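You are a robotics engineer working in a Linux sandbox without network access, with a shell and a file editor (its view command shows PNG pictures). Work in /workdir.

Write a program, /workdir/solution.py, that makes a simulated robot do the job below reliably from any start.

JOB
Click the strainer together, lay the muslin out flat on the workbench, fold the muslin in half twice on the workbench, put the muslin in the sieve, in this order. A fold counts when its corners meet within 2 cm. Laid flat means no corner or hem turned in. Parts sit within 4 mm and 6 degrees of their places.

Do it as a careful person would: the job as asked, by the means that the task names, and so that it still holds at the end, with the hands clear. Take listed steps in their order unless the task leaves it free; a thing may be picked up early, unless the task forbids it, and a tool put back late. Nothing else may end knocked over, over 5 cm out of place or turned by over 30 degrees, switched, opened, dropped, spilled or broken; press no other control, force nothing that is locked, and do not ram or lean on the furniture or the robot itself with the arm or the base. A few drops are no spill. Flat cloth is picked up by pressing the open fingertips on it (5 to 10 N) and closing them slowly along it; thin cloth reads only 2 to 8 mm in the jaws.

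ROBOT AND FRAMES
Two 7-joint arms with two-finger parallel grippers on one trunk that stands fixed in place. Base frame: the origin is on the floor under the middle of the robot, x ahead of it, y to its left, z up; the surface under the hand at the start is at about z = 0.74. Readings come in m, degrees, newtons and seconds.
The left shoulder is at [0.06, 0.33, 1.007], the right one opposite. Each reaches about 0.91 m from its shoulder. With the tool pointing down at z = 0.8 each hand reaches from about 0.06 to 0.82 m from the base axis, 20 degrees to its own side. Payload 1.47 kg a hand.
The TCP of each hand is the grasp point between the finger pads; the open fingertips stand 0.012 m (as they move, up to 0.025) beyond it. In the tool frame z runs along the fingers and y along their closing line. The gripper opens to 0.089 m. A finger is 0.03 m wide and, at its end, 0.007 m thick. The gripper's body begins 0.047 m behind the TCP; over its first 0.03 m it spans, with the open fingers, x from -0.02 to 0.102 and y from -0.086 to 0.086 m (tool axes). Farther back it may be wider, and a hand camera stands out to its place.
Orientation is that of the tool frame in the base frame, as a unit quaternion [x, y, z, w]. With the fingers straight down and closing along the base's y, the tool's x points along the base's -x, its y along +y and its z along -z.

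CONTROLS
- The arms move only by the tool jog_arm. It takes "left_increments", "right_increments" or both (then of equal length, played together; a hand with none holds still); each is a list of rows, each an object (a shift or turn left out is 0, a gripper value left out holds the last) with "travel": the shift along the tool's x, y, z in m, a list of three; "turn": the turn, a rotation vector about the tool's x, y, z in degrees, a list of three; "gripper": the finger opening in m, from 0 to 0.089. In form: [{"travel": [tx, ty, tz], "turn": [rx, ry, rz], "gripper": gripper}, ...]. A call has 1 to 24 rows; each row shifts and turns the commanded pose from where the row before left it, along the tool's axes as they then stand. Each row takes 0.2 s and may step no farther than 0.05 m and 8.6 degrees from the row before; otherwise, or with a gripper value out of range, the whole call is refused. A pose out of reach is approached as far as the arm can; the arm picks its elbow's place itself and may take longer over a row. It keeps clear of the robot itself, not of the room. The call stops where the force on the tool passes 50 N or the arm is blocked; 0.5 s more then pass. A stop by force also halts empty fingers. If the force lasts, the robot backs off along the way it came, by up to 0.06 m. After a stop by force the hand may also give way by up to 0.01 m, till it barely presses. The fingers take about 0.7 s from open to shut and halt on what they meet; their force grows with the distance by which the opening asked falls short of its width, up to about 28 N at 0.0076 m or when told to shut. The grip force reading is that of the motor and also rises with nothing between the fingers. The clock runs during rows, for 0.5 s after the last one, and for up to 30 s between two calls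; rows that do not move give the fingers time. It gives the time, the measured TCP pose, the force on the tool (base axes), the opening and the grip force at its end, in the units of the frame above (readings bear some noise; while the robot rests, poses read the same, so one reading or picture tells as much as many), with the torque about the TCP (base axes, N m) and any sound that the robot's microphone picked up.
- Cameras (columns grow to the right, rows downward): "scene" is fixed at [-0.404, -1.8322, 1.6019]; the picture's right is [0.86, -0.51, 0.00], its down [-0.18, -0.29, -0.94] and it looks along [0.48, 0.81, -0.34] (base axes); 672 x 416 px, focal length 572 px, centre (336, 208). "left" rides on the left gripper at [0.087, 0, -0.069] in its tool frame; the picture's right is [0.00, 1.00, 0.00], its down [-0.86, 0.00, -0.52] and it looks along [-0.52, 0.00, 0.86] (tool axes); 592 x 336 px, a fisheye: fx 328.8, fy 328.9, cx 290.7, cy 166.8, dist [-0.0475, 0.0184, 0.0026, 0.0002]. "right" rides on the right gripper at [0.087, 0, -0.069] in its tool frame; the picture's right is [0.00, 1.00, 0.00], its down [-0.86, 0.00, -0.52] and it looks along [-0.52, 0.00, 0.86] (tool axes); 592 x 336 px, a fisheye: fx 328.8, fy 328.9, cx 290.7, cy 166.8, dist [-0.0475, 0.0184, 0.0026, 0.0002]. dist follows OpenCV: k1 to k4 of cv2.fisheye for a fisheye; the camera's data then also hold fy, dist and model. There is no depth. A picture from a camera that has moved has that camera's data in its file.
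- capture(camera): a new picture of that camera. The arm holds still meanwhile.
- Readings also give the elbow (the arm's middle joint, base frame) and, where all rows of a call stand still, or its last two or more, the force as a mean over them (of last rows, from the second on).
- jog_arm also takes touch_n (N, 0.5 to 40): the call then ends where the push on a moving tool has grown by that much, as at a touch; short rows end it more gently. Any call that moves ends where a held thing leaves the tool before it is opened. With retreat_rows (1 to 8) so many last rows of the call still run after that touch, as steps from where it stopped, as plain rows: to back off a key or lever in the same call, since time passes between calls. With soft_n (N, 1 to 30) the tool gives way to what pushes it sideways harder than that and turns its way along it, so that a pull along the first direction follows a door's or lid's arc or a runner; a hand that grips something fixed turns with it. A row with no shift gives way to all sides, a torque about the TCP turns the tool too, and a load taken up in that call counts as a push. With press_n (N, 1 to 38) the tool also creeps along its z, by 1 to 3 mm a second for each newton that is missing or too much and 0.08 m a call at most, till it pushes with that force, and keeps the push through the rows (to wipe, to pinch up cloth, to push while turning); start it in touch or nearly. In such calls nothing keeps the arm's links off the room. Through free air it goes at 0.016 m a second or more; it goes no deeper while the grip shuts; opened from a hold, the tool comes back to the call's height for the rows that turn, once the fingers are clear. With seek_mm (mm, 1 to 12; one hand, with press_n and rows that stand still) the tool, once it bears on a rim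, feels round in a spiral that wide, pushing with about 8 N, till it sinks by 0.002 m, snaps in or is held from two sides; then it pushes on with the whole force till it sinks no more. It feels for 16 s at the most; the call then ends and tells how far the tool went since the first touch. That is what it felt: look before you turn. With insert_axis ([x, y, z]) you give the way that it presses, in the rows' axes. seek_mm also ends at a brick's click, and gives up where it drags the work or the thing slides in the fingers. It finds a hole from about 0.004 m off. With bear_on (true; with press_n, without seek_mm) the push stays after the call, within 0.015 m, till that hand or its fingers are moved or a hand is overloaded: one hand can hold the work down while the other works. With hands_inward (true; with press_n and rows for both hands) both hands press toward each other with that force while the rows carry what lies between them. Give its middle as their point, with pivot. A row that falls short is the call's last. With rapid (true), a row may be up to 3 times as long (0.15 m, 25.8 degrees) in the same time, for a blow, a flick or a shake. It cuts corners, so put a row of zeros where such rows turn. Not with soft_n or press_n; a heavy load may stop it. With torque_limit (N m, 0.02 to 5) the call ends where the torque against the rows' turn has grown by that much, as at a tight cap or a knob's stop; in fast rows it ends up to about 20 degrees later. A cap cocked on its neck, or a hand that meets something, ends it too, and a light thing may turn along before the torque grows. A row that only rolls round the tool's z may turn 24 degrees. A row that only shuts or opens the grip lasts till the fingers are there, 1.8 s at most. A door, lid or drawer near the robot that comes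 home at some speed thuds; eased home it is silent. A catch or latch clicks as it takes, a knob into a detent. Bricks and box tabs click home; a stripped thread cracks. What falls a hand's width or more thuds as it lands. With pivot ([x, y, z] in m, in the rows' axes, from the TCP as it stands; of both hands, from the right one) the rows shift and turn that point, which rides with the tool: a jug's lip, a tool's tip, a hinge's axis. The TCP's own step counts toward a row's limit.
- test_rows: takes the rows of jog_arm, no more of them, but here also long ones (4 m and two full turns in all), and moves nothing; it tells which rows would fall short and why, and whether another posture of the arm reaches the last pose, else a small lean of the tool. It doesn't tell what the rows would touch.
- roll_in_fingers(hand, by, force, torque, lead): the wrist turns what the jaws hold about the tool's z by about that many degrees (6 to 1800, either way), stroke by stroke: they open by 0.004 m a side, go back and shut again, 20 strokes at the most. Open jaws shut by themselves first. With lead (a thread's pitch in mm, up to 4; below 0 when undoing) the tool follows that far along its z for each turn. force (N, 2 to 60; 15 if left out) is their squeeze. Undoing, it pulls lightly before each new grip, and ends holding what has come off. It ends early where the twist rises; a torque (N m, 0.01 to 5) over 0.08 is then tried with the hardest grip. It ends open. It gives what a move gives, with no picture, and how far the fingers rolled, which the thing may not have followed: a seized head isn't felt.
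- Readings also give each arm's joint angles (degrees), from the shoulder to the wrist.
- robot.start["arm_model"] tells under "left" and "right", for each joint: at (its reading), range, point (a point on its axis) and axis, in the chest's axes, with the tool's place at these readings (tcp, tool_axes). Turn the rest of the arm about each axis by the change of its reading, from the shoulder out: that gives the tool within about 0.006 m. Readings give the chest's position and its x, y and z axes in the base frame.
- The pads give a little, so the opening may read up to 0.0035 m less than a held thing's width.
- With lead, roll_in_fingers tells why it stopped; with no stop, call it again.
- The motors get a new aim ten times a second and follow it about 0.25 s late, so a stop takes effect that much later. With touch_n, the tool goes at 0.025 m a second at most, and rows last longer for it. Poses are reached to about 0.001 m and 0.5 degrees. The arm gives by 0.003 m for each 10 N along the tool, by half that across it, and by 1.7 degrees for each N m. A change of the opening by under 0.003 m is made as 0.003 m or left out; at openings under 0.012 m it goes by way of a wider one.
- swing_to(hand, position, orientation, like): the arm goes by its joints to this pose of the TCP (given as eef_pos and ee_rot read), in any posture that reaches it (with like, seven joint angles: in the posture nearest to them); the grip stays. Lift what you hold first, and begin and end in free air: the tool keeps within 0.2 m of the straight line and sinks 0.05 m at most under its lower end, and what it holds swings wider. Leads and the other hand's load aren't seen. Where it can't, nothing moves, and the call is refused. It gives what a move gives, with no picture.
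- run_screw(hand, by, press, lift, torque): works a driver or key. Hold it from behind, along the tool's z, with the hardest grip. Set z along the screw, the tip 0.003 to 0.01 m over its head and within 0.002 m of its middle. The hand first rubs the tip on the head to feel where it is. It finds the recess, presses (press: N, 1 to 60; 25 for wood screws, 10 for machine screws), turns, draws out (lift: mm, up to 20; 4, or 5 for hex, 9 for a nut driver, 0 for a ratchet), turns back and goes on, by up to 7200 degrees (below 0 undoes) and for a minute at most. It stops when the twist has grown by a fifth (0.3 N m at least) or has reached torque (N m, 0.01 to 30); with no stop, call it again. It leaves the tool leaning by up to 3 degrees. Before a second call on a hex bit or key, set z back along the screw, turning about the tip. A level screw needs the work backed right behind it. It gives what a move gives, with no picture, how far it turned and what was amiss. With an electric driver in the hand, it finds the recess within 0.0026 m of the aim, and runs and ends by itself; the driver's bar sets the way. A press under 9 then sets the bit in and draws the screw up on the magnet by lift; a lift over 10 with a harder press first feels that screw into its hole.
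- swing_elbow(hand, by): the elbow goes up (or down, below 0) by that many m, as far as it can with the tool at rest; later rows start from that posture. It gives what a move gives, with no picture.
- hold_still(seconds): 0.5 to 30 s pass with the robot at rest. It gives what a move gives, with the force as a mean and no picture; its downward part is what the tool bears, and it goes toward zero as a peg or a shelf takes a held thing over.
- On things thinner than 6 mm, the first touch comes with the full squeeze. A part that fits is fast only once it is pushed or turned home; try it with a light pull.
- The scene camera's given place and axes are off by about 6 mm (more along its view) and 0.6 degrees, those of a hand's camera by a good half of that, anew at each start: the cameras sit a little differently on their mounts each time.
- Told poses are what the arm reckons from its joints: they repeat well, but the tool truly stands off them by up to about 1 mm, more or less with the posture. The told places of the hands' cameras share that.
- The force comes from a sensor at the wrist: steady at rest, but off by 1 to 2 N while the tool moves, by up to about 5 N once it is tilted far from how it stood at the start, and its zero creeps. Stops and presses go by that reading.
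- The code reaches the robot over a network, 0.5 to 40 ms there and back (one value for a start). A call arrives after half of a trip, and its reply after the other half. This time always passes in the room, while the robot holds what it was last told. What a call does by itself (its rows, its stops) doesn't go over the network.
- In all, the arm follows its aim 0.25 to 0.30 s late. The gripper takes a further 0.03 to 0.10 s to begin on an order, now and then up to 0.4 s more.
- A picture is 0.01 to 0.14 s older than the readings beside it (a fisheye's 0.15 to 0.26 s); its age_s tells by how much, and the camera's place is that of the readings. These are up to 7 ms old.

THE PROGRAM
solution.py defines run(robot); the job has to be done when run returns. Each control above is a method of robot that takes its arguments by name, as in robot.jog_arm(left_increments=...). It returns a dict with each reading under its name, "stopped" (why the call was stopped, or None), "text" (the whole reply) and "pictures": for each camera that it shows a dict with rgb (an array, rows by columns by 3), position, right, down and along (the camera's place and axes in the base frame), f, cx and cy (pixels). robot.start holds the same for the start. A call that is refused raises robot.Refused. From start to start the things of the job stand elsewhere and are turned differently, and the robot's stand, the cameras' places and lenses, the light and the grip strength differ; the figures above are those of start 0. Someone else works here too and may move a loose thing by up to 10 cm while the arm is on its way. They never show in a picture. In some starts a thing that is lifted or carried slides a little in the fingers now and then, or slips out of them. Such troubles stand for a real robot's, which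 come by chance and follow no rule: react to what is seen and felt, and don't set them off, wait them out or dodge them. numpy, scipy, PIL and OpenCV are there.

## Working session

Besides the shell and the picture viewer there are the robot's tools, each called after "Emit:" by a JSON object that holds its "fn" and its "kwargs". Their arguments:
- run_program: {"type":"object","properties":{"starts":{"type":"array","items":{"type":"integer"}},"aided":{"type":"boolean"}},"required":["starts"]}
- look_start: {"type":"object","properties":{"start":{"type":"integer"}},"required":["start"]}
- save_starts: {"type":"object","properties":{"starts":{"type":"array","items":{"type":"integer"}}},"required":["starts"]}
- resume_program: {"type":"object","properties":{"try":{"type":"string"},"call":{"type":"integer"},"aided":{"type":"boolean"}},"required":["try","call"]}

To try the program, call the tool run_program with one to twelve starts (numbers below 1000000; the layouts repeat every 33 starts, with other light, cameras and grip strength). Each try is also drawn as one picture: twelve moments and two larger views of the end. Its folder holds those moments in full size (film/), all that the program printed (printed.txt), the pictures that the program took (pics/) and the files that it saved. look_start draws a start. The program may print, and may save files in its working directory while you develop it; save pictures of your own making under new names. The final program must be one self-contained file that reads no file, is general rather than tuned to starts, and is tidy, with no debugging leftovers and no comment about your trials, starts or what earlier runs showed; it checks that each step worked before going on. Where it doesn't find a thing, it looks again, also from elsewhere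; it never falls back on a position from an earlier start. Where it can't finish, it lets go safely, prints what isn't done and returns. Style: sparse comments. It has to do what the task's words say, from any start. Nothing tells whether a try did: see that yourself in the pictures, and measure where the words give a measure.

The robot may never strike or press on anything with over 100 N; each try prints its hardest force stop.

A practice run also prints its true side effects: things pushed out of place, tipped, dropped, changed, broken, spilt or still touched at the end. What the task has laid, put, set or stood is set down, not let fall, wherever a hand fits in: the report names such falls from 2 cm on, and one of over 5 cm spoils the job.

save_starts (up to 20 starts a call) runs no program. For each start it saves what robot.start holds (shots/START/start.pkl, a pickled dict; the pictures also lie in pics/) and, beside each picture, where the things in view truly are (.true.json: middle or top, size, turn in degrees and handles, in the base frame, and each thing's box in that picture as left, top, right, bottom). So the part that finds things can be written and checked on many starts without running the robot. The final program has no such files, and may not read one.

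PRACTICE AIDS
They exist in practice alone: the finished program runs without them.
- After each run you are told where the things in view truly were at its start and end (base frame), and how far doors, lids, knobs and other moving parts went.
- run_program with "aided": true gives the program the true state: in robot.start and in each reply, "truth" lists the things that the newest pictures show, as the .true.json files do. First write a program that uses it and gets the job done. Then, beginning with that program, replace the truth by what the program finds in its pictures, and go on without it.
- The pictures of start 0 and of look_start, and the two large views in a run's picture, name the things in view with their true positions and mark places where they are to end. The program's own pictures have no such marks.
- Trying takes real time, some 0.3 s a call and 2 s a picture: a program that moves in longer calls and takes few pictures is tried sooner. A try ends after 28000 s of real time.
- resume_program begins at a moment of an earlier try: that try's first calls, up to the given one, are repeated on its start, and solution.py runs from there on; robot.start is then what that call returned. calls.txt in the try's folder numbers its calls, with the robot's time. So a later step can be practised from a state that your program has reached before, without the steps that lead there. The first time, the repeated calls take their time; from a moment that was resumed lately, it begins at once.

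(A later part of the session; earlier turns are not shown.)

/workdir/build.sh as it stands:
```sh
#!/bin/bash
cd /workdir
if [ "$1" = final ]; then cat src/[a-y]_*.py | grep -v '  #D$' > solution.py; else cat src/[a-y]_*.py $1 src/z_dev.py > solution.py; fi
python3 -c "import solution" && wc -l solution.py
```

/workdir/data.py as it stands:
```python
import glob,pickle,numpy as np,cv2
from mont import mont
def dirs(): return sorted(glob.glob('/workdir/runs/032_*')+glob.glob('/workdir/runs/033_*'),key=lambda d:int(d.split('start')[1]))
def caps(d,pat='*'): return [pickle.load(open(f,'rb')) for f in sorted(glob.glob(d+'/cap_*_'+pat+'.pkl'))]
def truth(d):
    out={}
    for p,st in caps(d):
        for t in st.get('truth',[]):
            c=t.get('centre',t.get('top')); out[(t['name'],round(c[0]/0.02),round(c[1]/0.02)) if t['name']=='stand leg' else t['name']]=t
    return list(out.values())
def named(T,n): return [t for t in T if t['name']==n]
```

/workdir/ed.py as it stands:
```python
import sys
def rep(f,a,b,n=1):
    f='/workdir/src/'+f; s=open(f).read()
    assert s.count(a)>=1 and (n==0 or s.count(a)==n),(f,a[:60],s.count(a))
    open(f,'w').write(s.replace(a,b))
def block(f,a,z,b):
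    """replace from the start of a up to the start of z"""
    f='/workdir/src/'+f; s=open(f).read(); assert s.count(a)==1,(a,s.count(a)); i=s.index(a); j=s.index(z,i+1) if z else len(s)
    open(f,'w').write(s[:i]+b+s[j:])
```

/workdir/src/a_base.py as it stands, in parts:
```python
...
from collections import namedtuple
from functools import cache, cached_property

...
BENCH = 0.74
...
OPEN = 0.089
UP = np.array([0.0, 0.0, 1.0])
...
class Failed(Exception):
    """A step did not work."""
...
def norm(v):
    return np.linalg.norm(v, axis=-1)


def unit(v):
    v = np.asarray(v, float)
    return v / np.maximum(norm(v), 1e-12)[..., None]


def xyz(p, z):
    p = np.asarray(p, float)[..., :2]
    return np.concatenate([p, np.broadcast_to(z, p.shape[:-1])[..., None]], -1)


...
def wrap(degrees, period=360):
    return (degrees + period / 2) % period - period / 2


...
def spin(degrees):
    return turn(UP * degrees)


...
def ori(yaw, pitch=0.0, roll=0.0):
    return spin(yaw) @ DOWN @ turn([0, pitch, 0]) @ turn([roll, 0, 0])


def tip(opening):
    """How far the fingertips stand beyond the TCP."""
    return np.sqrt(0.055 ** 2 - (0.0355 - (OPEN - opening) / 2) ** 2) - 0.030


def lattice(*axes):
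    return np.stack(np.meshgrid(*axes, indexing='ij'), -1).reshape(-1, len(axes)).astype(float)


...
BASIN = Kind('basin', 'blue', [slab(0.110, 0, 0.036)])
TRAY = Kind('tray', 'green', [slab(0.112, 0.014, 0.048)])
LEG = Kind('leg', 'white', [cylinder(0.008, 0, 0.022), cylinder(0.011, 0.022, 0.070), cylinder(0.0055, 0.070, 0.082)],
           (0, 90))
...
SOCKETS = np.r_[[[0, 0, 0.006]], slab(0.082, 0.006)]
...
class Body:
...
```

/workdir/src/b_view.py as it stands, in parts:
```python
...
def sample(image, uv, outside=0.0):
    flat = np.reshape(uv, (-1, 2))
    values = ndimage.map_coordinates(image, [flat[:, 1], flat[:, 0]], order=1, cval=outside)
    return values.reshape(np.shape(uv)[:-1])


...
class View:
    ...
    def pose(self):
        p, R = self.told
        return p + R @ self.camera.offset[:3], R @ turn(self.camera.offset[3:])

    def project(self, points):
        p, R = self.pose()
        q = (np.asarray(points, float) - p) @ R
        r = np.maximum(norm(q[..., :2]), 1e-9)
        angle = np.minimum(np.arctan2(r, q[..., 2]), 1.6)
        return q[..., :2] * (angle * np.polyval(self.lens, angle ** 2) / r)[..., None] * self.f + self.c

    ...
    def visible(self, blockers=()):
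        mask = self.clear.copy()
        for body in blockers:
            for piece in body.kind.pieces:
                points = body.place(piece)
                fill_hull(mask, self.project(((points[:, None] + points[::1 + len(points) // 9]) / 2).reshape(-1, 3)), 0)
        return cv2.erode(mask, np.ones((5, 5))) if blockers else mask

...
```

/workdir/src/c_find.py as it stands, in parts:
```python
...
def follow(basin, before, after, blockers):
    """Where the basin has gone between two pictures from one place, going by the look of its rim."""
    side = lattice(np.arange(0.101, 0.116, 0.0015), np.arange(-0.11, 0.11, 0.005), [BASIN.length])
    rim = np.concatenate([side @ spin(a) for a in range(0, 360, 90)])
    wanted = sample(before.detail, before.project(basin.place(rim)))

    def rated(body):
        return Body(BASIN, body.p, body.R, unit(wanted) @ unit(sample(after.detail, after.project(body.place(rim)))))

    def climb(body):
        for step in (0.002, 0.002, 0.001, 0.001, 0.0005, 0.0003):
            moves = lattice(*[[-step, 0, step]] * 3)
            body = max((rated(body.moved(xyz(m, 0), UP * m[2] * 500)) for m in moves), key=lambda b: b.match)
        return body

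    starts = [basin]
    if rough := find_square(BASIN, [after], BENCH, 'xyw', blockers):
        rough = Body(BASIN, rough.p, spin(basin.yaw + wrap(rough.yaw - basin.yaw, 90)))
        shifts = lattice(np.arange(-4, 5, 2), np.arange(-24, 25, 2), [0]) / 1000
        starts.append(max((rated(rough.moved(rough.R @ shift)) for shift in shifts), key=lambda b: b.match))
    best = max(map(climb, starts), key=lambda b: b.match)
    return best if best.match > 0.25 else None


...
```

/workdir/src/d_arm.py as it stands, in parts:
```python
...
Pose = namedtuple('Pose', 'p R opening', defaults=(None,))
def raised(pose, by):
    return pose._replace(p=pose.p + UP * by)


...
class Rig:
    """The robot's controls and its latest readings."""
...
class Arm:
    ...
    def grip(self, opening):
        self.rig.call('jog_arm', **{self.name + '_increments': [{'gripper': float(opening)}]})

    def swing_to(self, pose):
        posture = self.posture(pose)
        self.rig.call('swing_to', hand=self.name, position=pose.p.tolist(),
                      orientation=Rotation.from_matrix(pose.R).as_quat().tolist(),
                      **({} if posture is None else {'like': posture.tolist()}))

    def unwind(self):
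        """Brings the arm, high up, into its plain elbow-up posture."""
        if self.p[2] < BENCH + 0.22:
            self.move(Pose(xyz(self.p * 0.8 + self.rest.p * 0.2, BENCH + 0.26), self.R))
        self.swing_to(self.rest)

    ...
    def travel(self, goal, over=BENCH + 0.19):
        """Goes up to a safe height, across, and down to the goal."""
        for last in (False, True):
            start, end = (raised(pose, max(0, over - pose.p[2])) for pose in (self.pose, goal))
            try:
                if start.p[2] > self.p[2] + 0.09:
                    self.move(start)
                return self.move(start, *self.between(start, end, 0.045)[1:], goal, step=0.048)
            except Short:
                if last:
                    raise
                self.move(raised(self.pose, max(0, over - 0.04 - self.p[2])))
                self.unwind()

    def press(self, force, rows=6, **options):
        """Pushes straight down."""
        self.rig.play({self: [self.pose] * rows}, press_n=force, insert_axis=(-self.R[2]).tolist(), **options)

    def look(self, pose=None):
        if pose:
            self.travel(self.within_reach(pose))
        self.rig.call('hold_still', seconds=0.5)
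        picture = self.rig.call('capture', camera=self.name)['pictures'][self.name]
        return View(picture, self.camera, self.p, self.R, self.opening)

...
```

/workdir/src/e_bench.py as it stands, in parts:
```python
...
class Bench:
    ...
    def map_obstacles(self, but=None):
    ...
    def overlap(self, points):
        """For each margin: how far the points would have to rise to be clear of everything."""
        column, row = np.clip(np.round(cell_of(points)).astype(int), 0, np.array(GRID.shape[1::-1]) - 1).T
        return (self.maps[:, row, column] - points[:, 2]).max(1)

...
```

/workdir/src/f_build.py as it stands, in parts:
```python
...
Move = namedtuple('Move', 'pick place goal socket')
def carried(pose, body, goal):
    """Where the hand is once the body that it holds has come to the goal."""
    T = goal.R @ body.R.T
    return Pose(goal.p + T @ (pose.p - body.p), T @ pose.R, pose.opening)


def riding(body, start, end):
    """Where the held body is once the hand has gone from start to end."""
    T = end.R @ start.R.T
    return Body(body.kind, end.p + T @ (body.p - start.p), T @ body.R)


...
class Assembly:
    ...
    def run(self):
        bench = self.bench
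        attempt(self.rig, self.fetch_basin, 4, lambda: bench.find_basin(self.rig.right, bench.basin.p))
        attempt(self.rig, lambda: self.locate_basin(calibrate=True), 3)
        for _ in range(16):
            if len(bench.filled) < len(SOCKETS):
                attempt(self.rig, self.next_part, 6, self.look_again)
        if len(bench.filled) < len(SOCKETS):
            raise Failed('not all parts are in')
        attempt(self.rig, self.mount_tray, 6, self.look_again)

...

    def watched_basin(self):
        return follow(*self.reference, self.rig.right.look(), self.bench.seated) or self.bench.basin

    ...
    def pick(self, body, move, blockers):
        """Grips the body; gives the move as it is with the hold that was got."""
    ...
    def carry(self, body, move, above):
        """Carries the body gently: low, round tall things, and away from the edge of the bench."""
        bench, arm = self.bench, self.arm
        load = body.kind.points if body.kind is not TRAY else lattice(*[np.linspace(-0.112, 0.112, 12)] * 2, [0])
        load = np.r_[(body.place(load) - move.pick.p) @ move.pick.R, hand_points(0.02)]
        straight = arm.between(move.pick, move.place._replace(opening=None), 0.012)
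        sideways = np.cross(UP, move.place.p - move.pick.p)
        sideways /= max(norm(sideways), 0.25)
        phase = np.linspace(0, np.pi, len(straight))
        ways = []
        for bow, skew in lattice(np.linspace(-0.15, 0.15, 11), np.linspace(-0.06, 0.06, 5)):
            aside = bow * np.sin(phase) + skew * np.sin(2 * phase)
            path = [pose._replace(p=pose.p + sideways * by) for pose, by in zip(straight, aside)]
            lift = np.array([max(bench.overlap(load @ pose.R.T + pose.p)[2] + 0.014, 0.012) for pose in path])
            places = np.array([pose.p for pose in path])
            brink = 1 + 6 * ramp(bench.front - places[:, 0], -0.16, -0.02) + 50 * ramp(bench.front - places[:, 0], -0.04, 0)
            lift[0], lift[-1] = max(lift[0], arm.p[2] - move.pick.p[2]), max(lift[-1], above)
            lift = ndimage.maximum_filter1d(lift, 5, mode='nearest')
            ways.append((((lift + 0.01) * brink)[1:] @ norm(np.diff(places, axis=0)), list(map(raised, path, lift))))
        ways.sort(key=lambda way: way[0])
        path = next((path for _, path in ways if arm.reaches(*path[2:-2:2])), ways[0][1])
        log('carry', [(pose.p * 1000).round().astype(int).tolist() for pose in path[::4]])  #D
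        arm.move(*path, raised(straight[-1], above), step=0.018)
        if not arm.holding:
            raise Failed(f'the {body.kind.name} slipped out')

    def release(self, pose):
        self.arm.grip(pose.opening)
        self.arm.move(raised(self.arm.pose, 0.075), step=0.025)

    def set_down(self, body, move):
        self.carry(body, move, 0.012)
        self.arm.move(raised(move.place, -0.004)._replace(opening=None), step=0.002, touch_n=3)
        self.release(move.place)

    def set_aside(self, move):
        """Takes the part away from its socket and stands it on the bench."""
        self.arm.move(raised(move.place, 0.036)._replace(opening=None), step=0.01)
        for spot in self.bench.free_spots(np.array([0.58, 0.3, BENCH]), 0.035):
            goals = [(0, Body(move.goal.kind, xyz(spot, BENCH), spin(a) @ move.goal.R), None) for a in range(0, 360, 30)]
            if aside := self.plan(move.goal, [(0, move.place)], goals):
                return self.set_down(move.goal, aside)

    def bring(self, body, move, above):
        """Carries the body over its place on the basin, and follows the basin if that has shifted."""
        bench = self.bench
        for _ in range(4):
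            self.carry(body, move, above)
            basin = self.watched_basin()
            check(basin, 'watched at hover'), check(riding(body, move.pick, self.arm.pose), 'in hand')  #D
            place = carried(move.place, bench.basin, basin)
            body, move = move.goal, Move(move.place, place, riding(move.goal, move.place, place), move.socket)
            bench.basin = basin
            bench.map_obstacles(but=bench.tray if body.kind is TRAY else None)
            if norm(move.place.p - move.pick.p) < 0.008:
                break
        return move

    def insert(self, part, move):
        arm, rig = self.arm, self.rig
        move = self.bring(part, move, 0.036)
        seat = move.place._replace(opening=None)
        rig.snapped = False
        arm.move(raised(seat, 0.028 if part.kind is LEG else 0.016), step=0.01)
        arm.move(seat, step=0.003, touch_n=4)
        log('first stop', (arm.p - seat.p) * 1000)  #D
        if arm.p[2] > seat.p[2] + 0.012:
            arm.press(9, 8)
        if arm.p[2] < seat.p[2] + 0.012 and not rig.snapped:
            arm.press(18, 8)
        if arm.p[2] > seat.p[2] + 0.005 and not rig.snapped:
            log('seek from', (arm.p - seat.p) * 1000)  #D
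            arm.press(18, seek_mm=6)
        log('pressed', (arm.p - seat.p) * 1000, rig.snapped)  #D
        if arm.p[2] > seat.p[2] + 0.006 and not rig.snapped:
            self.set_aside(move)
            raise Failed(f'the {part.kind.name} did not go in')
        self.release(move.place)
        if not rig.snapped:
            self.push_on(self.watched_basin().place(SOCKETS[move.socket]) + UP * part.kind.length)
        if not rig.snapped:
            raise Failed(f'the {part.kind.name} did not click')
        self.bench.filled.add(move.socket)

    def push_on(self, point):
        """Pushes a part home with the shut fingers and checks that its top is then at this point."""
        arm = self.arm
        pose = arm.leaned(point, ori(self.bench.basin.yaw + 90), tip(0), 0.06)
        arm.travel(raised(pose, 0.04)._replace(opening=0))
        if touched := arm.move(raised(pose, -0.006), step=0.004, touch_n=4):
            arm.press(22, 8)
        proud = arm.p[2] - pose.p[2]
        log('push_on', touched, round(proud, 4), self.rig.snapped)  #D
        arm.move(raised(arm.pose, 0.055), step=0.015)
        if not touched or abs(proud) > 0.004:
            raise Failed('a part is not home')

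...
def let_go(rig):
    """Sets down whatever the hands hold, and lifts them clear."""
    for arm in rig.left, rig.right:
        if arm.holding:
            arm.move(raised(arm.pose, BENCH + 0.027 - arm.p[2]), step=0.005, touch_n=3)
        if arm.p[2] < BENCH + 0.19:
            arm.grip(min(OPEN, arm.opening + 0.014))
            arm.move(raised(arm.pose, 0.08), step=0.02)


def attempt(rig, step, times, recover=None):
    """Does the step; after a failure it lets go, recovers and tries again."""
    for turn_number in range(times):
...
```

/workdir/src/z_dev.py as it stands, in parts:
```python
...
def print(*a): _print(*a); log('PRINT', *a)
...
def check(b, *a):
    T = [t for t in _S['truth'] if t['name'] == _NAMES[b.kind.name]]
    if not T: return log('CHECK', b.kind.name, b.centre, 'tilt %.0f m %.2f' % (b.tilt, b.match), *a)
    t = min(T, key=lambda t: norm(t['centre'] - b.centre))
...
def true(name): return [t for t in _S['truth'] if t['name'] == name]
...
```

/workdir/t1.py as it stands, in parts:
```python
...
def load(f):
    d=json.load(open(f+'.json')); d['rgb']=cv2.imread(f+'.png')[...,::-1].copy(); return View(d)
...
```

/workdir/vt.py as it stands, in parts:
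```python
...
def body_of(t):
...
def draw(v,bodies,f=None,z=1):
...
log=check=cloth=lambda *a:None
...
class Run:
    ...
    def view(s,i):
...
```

```bash
cd /workdir && python3 - <<'E'
from ed import *
rep('a_base.py','from functools import','from contextlib import suppress\nfrom functools import')
rep('c_find.py','''
    def rated(body):
        return Body(BASIN, body.p, body.R, unit(wanted) @ unit(sample(after.detail, after.project(body.place(rim)))))
''','''    visible = after.visible(blockers)

    def rated(body):
        uv = after.project(body.place(rim))
        shown = sample(visible, uv) > 0.99
        likeness = unit(wanted[shown]) @ unit(sample(after.detail, uv[shown]))
        return Body(BASIN, body.p, body.R, likeness * min(1, shown.mean() / 0.3))
''')
rep('c_find.py','best if best.match > 0.25 else None','best if best.match > 0.5 else None')
rep('f_build.py','''    def watched_basin(self):
        return follow(*self.reference, self.rig.right.look(), self.bench.seated) or self.bench.basin''','''    def watched_basin(self):
        return follow(*self.reference, self.rig.right.look(), [self.bench.tray]) or self.bench.basin''')
block('f_build.py','    def bring(','    def push_on(','''    def bring(self, body, move, above):
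        """Carries the body over its place on the basin, and follows the basin if that has shifted."""
        bench = self.bench
        for _ in range(3):
            self.carry(body, move, above)
            if body.kind is TRAY:
                bench.tray = riding(body, move.pick, self.arm.pose)
            basin = self.watched_basin()
            check(basin, 'watched at hover'), check(riding(body, move.pick, self.arm.pose), 'in hand')  #D
            place = carried(move.place, bench.basin, basin)
            body, move = move.goal, Move(move.place, place, riding(move.goal, move.place, place), move.socket)
            bench.basin = basin
            bench.map_obstacles(but=bench.tray if body.kind is TRAY else None)
            if norm(move.place.p - move.pick.p) < 0.008:
                break
            above += 0.012
        return move

    def insert(self, part, move):
        arm, rig = self.arm, self.rig
        move = self.bring(part, move, 0.052)
        seat = move.place._replace(opening=None)
        rig.snapped = False
        arm.move(raised(seat, 0.042 if part.kind is LEG else 0.026), step=0.01)
        arm.move(seat, step=0.004, touch_n=4)
        log('first stop', (arm.p - seat.p) * 1000)  #D
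        for force, options in (9, {}), (18, {}), (18, {'seek_mm': 6}):
            if not rig.snapped:
                arm.press(force, 8, **options)
        log('pressed', (arm.p - seat.p) * 1000, rig.snapped)  #D
        if arm.p[2] > seat.p[2] + 0.004 and not rig.snapped:
            self.set_aside(move)
            raise Failed(f'the {part.kind.name} did not go in')
        self.release(move.place)
        if not rig.snapped:
            self.push_on(self.watched_basin().place(SOCKETS[move.socket]) + UP * part.kind.length)
        if not rig.snapped:
            raise Failed(f'the {part.kind.name} did not click')
        self.bench.filled.add(move.socket)

''')
rep('f_build.py','''max(bench.overlap(load @ pose.R.T + pose.p)[2] + 0.014, 0.012)''','''max(bench.overlap(load @ pose.R.T + pose.p)[2] + 0.020, 0.015)''')
rep('f_build.py','''        arm.move(*path, raised(straight[-1], above), step=0.018)
''','''        try:
            arm.move(*path, raised(straight[-1], above), step=0.018)
        except Short:
            arm.unwind()
            arm.travel(raised(straight[-1], above))
''')
rep('f_build.py','self.carry(body, move, 0.012)','self.carry(body, move, 0.020)')
rep('f_build.py','self.arm.move(raised(move.place, 0.036)._replace','self.arm.move(raised(move.place, 0.052)._replace')
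rep('f_build.py','''        if arm.holding:
            arm.move(raised(arm.pose, BENCH + 0.027 - arm.p[2]), step=0.005, touch_n=3)
        if arm.p[2] < BENCH + 0.19:
            arm.grip(min(OPEN, arm.opening + 0.014))
            arm.move(raised(arm.pose, 0.08), step=0.02)''','''        if arm.holding:
            with suppress(Short):
                arm.move(raised(arm.pose, BENCH + 0.027 - arm.p[2]), step=0.005, touch_n=3)
        if arm.p[2] < BENCH + 0.19:
            arm.grip(min(OPEN, arm.opening + 0.014))
            try:
                arm.move(raised(arm.pose, 0.08), step=0.02)
            except Short:
                arm.unwind()''')
rep('d_arm.py','''        if self.p[2] < BENCH + 0.22:
            self.move(Pose(xyz(self.p * 0.8 + self.rest.p * 0.2, BENCH + 0.26), self.R))
''','''        for share, height in (0, 0.15), (0.2, 0.26), (0.2, 0.26):
            if self.p[2] < BENCH + height - 0.04:
                with suppress(Short):
                    self.move(Pose(xyz(self.p + (self.rest.p - self.p) * share, BENCH + height), self.R))
''')
rep('d_arm.py','''                self.move(raised(self.pose, max(0, over - 0.04 - self.p[2])))
''','')
E
./build.sh; cat > t17.py <<'E'
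from vt import *
for n,s in [(38,20),(38,29),(38,18),(38,9),(38,26),(36,14),(36,17),(36,5),(36,4),(36,12)]:
    r=Run(n,s); stop=int(re.findall(r'#(\d+) tray stop',r.log)[0])
    R=[i for i in r.ids if 'right' in r.files[i][-10:]]
    last=r.view(max(i for i in R if i<stop))
    def tb(v,n='catch basin'):
        T=body_of([t for t in v.truth if t['name']==n][0]); return Body(T.kind,T.p,spin(wrap(T.yaw,90)))
    v0=next(v for v in map(r.view,R) if norm(v.tcp-last.tcp)<0.002); out=[]
    for i in [i for i in R if stop-9<i<stop+25][:4]:
        v=r.view(i); b=follow(tb(v0),v0,v,[tb(v,'mesh tray')]); T=tb(v)
        out.append('None' if not b else '%.1f,%.1f,%.1f(%.2f)'%(*((b.p-T.p)*1000)[:2],wrap(b.yaw-T.yaw,90),b.match))
    print(n,s,*out)
E
python3 t17.py; python3 - <<'E'
import json,glob,numpy as np
rows=[]
for s in range(33):
    T={}
    for f in glob.glob('shots/%d/pics/*.true.json'%s):
        for t in json.load(open(f))['things']: T[t['name']]=t
    m=T['muslin']['centre'] if 'muslin' in T else [np.nan]*2; xe=m[0]-.371; yr=m[1]-.153
    def corners(t):
        a=np.radians(t['yaw']); R=np.array([[np.cos(a),-np.sin(a)],[np.sin(a),np.cos(a)]])
        return np.array(t['centre'][:2])+np.array([[1,1],[1,-1],[-1,-1],[-1,1]])*np.array(t['size'][:2])/2@R.T
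    b=corners(T['strainer board']) if 'strainer board' in T else np.full((4,2),np.nan); l=corners(T['strainer leaflet']) if 'strainer leaflet' in T else np.full((4,2),np.nan)
    lf=l[np.argsort(l[:,0])[:2]]; lf=lf[np.argsort(lf[:,1])]
    rows.append((round(xe,2),round(yr,2),s,'gap %.2f'%(b[:,1].min()-yr),*(lf-[xe,yr]).round(2).ravel()))
for r in sorted(r for r in rows if r[0]==r[0]): print(*r)
E
```

```text
1413 solution.py
38 20 -4.8,5.0,3.2(0.59) -4.5,5.0,3.2(0.59) -5.3,5.8,3.4(0.56) 0.3,0.2,-0.2(0.88)
38 29 0.2,-0.5,-0.2(0.78) 0.2,-0.5,-0.1(0.80) 0.3,-0.5,-0.1(0.73)
38 18 1.0,-1.5,0.2(0.73) 1.0,-1.5,0.2(0.72) 1.8,-2.0,-0.1(0.68)
38 9 -4.5,5.0,2.9(0.58) -4.5,4.7,2.8(0.58) None
38 26 0.0,-1.0,-0.6(0.59) -0.3,-1.0,-0.6(0.59) None
36 14 -0.3,-0.7,-0.2(0.72) 0.0,-0.7,-0.4(0.71)
36 17 -0.2,-1.5,0.2(0.64) 0.0,-1.5,0.2(0.64)
36 5 0.5,-0.5,0.5(0.70) 0.5,-0.5,0.5(0.71)
36 4 None None
36 12 0.8,-0.2,-0.4(0.77) 0.5,-0.2,-0.4(0.77)
0.24 -0.44 7 gap 0.64 0.47 0.3 0.47 0.72
0.24 -0.44 9 gap 0.67 nan nan nan nan
0.24 -0.44 10 gap 0.66 nan nan nan nan
0.24 -0.44 29 gap 0.66 0.49 0.37 0.5 0.79
0.24 -0.34 32 gap nan nan nan nan nan
0.29 -0.54 15 gap 0.67 nan nan nan nan
0.29 -0.49 22 gap 0.68 nan nan nan nan
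0.29 -0.44 8 gap 0.68 0.53 0.36 0.46 0.78
0.29 -0.44 13 gap 0.66 nan nan nan nan
0.29 -0.44 25 gap 0.68 nan nan nan nan
0.29 -0.44 27 gap 0.68 nan nan nan nan
0.29 -0.44 28 gap 0.64 nan nan nan nan
0.29 -0.44 31 gap 0.68 0.5 0.36 0.51 0.78
0.29 -0.39 11 gap 0.67 nan nan nan nan
0.29 -0.39 12 gap 0.67 nan nan nan nan
0.29 -0.39 14 gap 0.57 0.51 0.27 0.46 0.69
0.29 -0.39 24 gap 0.64 nan nan nan nan
0.29 -0.34 16 gap 0.68 nan nan nan nan
0.34 -0.49 5 gap 0.67 nan nan nan nan
0.34 -0.49 19 gap 0.68 nan nan nan nan
0.34 -0.44 1 gap 0.67 nan nan nan nan
0.34 -0.44 3 gap 0.65 nan nan nan nan
0.34 -0.44 17 gap 0.69 nan nan nan nan
0.34 -0.39 6 gap 0.68 nan nan nan nan
0.34 -0.39 26 gap 0.68 nan nan nan nan
0.39 -0.49 4 gap nan nan nan nan nan
0.39 -0.49 18 gap 0.67 nan nan nan nan
0.39 -0.49 20 gap nan nan nan nan nan
0.39 -0.49 21 gap nan nan nan nan nan
0.39 -0.49 30 gap 0.70 nan nan nan nan
0.39 -0.44 0 gap 0.69 nan nan nan nan
0.39 -0.44 23 gap 0.66 nan nan nan nan
0.39 -0.34 2 gap 0.66 nan nan nan nan
```

```bash
cd /workdir && cat > t17.py <<'E'
from vt import *
ims=[]
for n,s in [(38,20),(38,29),(38,18),(38,9),(38,26),(37,14)]:
    r=Run(n,s); stop=int((re.findall(r'#(\d+) tray stop',r.log)+[0])[0])
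    R=[i for i in r.ids if 'right' in r.files[i][-10:]]
    def tb(v,n='catch basin'):
        T=body_of([t for t in v.truth if t['name']==n][0]); return Body(T.kind,T.p,spin(wrap(T.yaw,90)))
    v=r.view(min(i for i in R if i>stop)); B=tb(v); T=tb(v,'mesh tray'); out=[]; legs=[]
    for k in (1,3):
        for d in ((0,0,0),(0.014,0,0),(0,0.014,0),(0,-0.014,0)):
            L=Body(LEG,B.place(SOCKETS[k])+d,np.eye(3))
            pts=L.place(lattice(np.linspace(-.008,.008,5),[-0.008],np.linspace(0.034,0.05,5)))
            out.append('%.2f'%sample(v.light,v.project(pts)).mean())
        out.append('|')
    print(n,s,*out)
    ims.append(cv2.resize(draw(v,[])[30:230,150:450],None,fx=1.35,fy=1.35))
cv2.imwrite('tmp/a.png',np.vstack([np.hstack(ims[:3]),np.hstack(ims[3:])]))
E
python3 t17.py
```

```text
38 20 0.38 0.52 0.23 0.28 | 0.13 0.14 0.17 0.05 |
38 29 0.37 0.18 0.11 0.30 | 0.16 0.13 0.09 0.06 |
38 18 0.36 0.26 0.09 0.26 | 0.12 0.14 0.06 0.04 |
38 9 0.40 0.20 0.11 0.30 | 0.13 0.11 0.09 0.05 |
38 26 0.31 0.35 0.10 0.15 | 0.16 0.15 0.09 0.05 |
37 14 0.39 0.27 0.15 0.16 | 0.18 0.12 0.10 0.05 |
```

View /workdir/tmp/a.png

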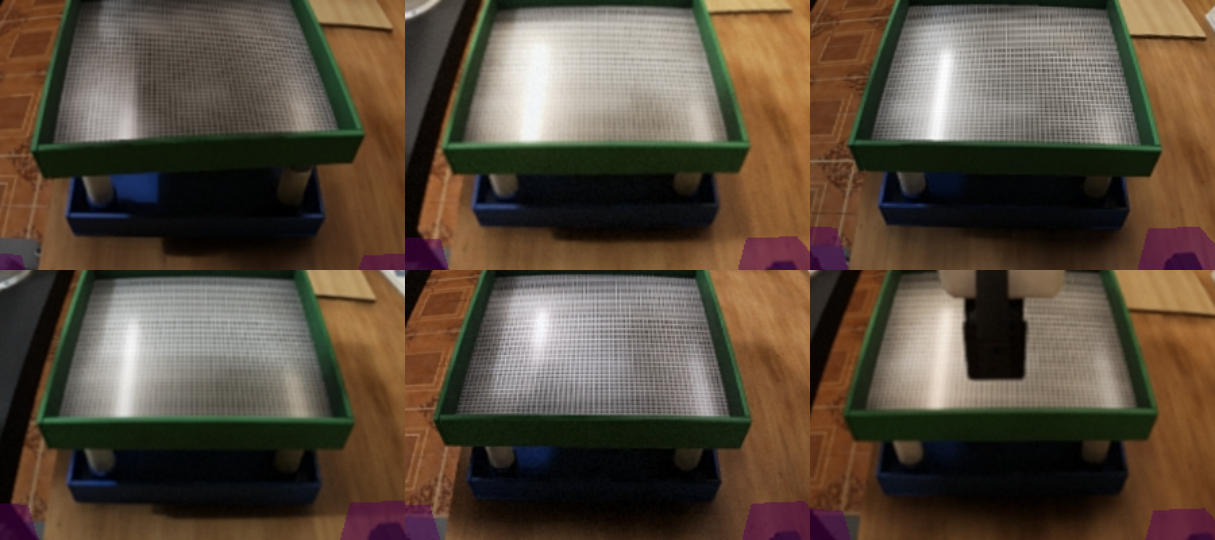

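```bash
cd /workdir && cat > t17.py <<'E'
from vt import *
for n,s in [(38,20),(38,29),(38,18),(38,9),(38,26)]:
    r=Run(n,s); stop=int(re.findall(r'#(\d+) tray stop',r.log)[0])
    R=[i for i in r.ids if 'right' in r.files[i][-10:]]
    def tb(v,n='catch basin'):
        T=body_of([t for t in v.truth if t['name']==n][0]); return Body(T.kind,T.p,spin(wrap(T.yaw,90)))
    v0=r.view(max(i for i in R if i<stop-12)); out=[]
    for i in [i for i in R if stop-9<i<stop+70][:10]:
        v=r.view(i); T=tb(v)
        b=follow(tb(v0),v0,v,[tb(v,'mesh tray')])
        out.append('None' if not b else '%.1f,%.1f,%.1f(%.2f)'%(*((b.p-T.p)*1000)[:2],wrap(b.yaw-T.yaw,90),b.match))
    print(n,s,*out)
E
python3 t17.py
```

```text
38 20 0.5,-0.8,-0.4(0.68) 0.5,-0.8,-0.4(0.68) 0.8,-1.0,-0.6(0.60) 0.0,0.0,0.0(0.94) 0.7,-1.0,-0.5(0.65) 0.0,-0.1,0.0(0.96) 0.7,-1.0,-0.5(0.67) 0.7,-1.0,-0.5(0.64) 0.8,-1.0,-0.6(0.62) 0.0,0.0,0.0(0.95)
38 29 0.2,-0.5,-0.2(0.80) 0.2,-0.5,-0.1(0.82) 0.3,-0.8,-0.1(0.75)
38 18 0.5,-0.5,-0.2(0.73) 0.5,-0.5,-0.2(0.72) 0.8,-1.2,-0.6(0.68)
38 9 1.0,-1.2,-0.8(0.75) 1.0,-1.3,-0.8(0.75) 1.0,-1.0,-0.1(0.77)
38 26 0.0,-1.2,0.0(0.65) 0.3,-1.5,0.0(0.65) None
```

```bash
cd /workdir && python3 - <<'E'
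from ed import *
rep('f_build.py','''        attempt(self.rig, self.mount_tray, 6, self.look_again)''','''        attempt(self.rig, self.locate_basin, 3)
        attempt(self.rig, self.mount_tray, 6, self.look_again)''')
rep('c_find.py','best if best.match > 0.5 else None','best if best.match > 0.45 else None')
E
cat > x2.py <<'E'
def run(robot):
    import re
    rig = Rig(robot); L, R = rig.left, rig.right
    for arm in R, L: arm.unwind()
    def fing(x, y, z, yaw, roll, w=0):
        sg = 1 if yaw == -90 else -1
        Q = ori(yaw, 0, roll * sg)
        return Pose(np.array([x, y, z]) + sg * Q[:, 1] * w / 2 - Q[:, 2] * tip(w), Q, w)
    for ly, ry in ((90, -90), (-90, -90), (90, 90)):
        L.swing_to(Pose(np.array([0.40, 0.22, 0.95]), ori(ly))); R.swing_to(Pose(np.array([0.40, -0.22, 0.95]), ori(ry)))
        print('yaws', ly, ry, L.joints.round(), R.joints.round())
        for xe, c in ((0.24, 0), (0.24, 0.09), (0.29, -0.1), (0.29, 0.1), (0.39, -0.05), (0.39, 0.1)):
            for half in (0.11, 0.14):
                far = min(xe + 0.30, 0.56)
                P = {a: [fing(xe - 0.02, y, 0.82, yaw, -33, 0.085), fing(xe - 0.036, y, 0.745, yaw, -33, 0.085), fing(xe - 0.004, y, 0.712, yaw, -33, 0.085), fing(xe - 0.004, y, 0.745, yaw, -33),
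                         fing(far - 0.2, y, 0.8, yaw, 10), fing(far, y, 0.755, yaw, 35)] for a, y, yaw in ((L, c + half, ly), (R, c - half, ry))}
                t = robot.test_rows(**{a.name + '_increments': a.rows(p) for a, p in P.items()})['text']
                print(xe, c, half, t[:330].replace('\n', ' / '))
E
./build.sh x2.py
```

```text
1432 solution.py
```

Emit:
{"fn": "run_program", "kwargs": {"starts": [9], "aided": true}}

```text
start 9: the program ran to its end; ended at 26 s after 44 calls; force stops 0; side effects: none; picture: runs/039_start9/film.png
truly, at the start (base frame, m): catch basin middle [0.369, -0.296, 0.758], turned -91.0 degrees; mesh tray middle [0.507, 0.458, 0.769], turned -100.0 degrees; drain plug middle [0.298, 0.296, 0.766], turned -138.0 degrees; stand leg middle [0.399, 0.246, 0.79], turned 129.0 degrees; stand leg middle [0.388, 0.289, 0.79], turned 115.0 degrees; stand leg middle [0.324, 0.494, 0.781], turned -28.0 degrees; stand leg middle [0.471, 0.292, 0.79], turned -114.0 degrees; muslin middle [0.611, -0.287, 0.76], its own corners [[0.703, -0.225, 0.741], [0.667, -0.337, 0.741], [0.614, -0.439, 0.756], [0.481, -0.223, 0.746]], 34% lying open; workbench top [0.63, 0.3, 0.74], turned -90.0 degrees; sieve top [0.507, 0.458, 0.764], turned -100.0 degrees; strainer board middle [0.455, 0.355, 0.751], turned -90.0 degrees
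truly, at the end (base frame, m): catch basin middle [0.369, -0.296, 0.758], turned -91.0 degrees; mesh tray middle [0.507, 0.458, 0.769], turned -100.0 degrees; drain plug middle [0.298, 0.296, 0.766], turned -138.0 degrees; stand leg middle [0.399, 0.246, 0.79], turned 129.0 degrees; stand leg middle [0.388, 0.289, 0.79], turned 115.0 degrees; stand leg middle [0.324, 0.494, 0.781], turned -28.0 degrees; stand leg middle [0.471, 0.292, 0.79], turned -114.0 degrees; muslin middle [0.611, -0.287, 0.76], its own corners [[0.703, -0.225, 0.741], [0.667, -0.337, 0.741], [0.614, -0.439, 0.756], [0.481, -0.223, 0.746]], 34% lying open; workbench top [0.63, 0.3, 0.74], turned -90.0 degrees; sieve top [0.507, 0.458, 0.764], turned -100.0 degrees; strainer board middle [0.455, 0.355, 0.751], turned -90.0 degrees; strainer leaflet middle [0.812, 0.192, 0.873], turned -76.0 degrees
ut the base axes)
0.39 0.1 0.14 every row is in reach
yaws 90 90 [ 20. -21.  -2. 140.  -1.  60. -72.] [ 17. -21.   1. 141.   0.  60. 107.]
0.24 0 0.11 right hand would fall short: row 2, 3, 4, 5 (row 2: the arm would meet the robot's body; short by 0.066 m and 0.0 degrees; another posture of the arm reaches the last pose)
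0.24 0 0.14 right hand would fall short: row 2, 3, 4, 5 (row 2: the arm would meet the robot's body; short by 0.07 m and 0.0 degrees; another posture of the arm reaches the last pose)
0.24 0.09 0.11 left hand would fall short: row 1, 2, 3, 4, 5 (row 1: joint 2, 4 at its end (1 is at the shoulder); short by 0.021 m and 4.0 degrees; another posture of the arm reaches the last pose)
0.24 0.09 0.14 left hand would fall short: row 1, 2, 3, 4, 5 (row 1: joint 2, 4 at its end (1 is at the shoulder); short by 0.035 m and 6.0 degrees; another posture of the arm reaches the last pose)
0.29 -0.1 0.11 left hand would fall short: row 6 (row 6: joint 3 at its end (1 is at the shoulder); short by 0.012 m and 1.0 degrees; no clear posture reaches the last pose from here; it does with the tool turned by [-9.0, -11.0, 6.0] degrees about the base axes) / right hand would fall short: row 1, 2, 3, 4, 5 (row 1: joint 4 at its end (1 is a
0.29 -0.1 0.14 right hand would fall short: row 1, 2, 3, 4, 5 (row 1: joint 4 at its end (1 is at the shoulder); short by 0.018 m and 4.0 degrees; another posture of the arm reaches the last pose)
0.29 0.1 0.11 left hand would fall short: row 1, 2, 3, 4, 5 (row 1: joint 4 at its end (1 is at the shoulder); short by 0.019 m and 4.0 degrees; another posture of the arm reaches the last pose) / right hand would fall short: row 6 (row 6: the arm is stretched; short by 0.013 m and 1.0 degrees; no clear posture reaches the last pose from here; 
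0.29 0.1 0.14 left hand would fall short: row 1, 2, 3, 4, 5 (row 1: joint 4 at its end (1 is at the shoulder); short by 0.018 m and 4.0 degrees; another posture of the arm reaches the last pose) / right hand would fall short: row 6 (row 6: the arm is stretched; short by 0.004 m and 0.0 degrees; no clear posture reaches the last pose from here; 
0.39 -0.05 0.11 every row is in reach
0.39 -0.05 0.14 every row is in reach
0.39 0.1 0.11 right hand would fall short: row 6 (row 6: the arm is stretched; short by 0.013 m and 1.0 degrees; no clear posture reaches the last pose from here; it does with the tool turned by [9.0, -11.0, -6.0] degrees about the base axes)
0.39 0.1 0.14 every row is in reach
```

```bash
cd /workdir && sed -E 's/ \(1 is at the shoulder\)//g; s/; (another|no clear)[^)]*//g; s/ hand would fall short//g; s/ and [0-9.]+ degrees//g; s/short by //g' runs/039_start9/printed.txt | cut -c1-190 | head -26
```

```text
yaws 90 -90 [ 18. -21.  -0. 141.  -0.  60. -72.] [ 18. -21.  -0. 140.  -0.  60. -72.]
0.24 0 0.11 every row is in reach
0.24 0 0.14 every row is in reach
0.24 0.09 0.11 left: row 1, 2, 3, 4, 5 (row 1: joint 2, 4 at its end; 0.021 m)
0.24 0.09 0.14 left: row 1, 2, 3, 4, 5 (row 1: joint 2, 4 at its end; 0.035 m)
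0.29 -0.1 0.11 left: row 6 (row 6: joint 3 at its end; 0.012 m) / right: row 1, 2, 3, 4, 5 (row 1: joint 4 at its end (1 is a
0.29 -0.1 0.14 right: row 1, 2, 3, 4, 5 (row 1: joint 4 at its end; 0.018 m)
0.29 0.1 0.11 left: row 1, 2, 3, 4, 5 (row 1: joint 4 at its end; 0.019 m) / right: row 6 (row 6: joint 3 at its end; 0.012 m
0.29 0.1 0.14 left: row 1, 2, 3, 4, 5 (row 1: joint 4 at its end; 0.018 m)
0.39 -0.05 0.11 every row is in reach
0.39 -0.05 0.14 every row is in reach
0.39 0.1 0.11 right: row 6 (row 6: the arm is stretched; 0.012 m)
0.39 0.1 0.14 right: row 6 (row 6: the arm is stretched; 0.004 m)
yaws -90 -90 [ 16. -21.   2. 140.   1.  60. 107.] [ 18. -21.  -0. 140.  -0.  60. -72.]
0.24 0 0.11 left: row 2, 3, 4, 5 (row 2: the arm would meet the robot's body; 0.067 m)
0.24 0 0.14 left: row 2, 3, 4, 5 (row 2: joint 4, 7 at its end; 0.071 m)
0.24 0.09 0.11 left: row 1, 2, 3, 4, 5 (row 1: joint 4, 7 at its end; 0.03 m)
0.24 0.09 0.14 left: row 1, 2, 3, 4, 5 (row 1: joint 2, 4, 7 at its end; 0.035 m)
0.29 -0.1 0.11 left: row 6 (row 6: joint 3 at its end; 0.012 m) / right: row 1, 2, 3, 4, 5 (row 1: joint 4 at its end (1 is a
0.29 -0.1 0.14 left: row 6 (row 6: the arm is stretched; 0.004 m) / right: row 1, 2, 3, 4, 5 (row 1: joint 4 at its end; short
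0.29 0.1 0.11 left: row 1, 2, 3, 4, 5 (row 1: joint 4 at its end; 0.019 m) / right: row 6 (row 6: the arm is stretched; 0.012 m
0.29 0.1 0.14 left: row 1, 2, 3, 4, 5 (row 1: joint 4 at its end; 0.018 m)
0.39 -0.05 0.11 every row is in reach
0.39 -0.05 0.14 every row is in reach
0.39 0.1 0.11 right: row 6 (row 6: the arm is stretched; 0.012 m)
0.39 0.1 0.14 every row is in reach
```

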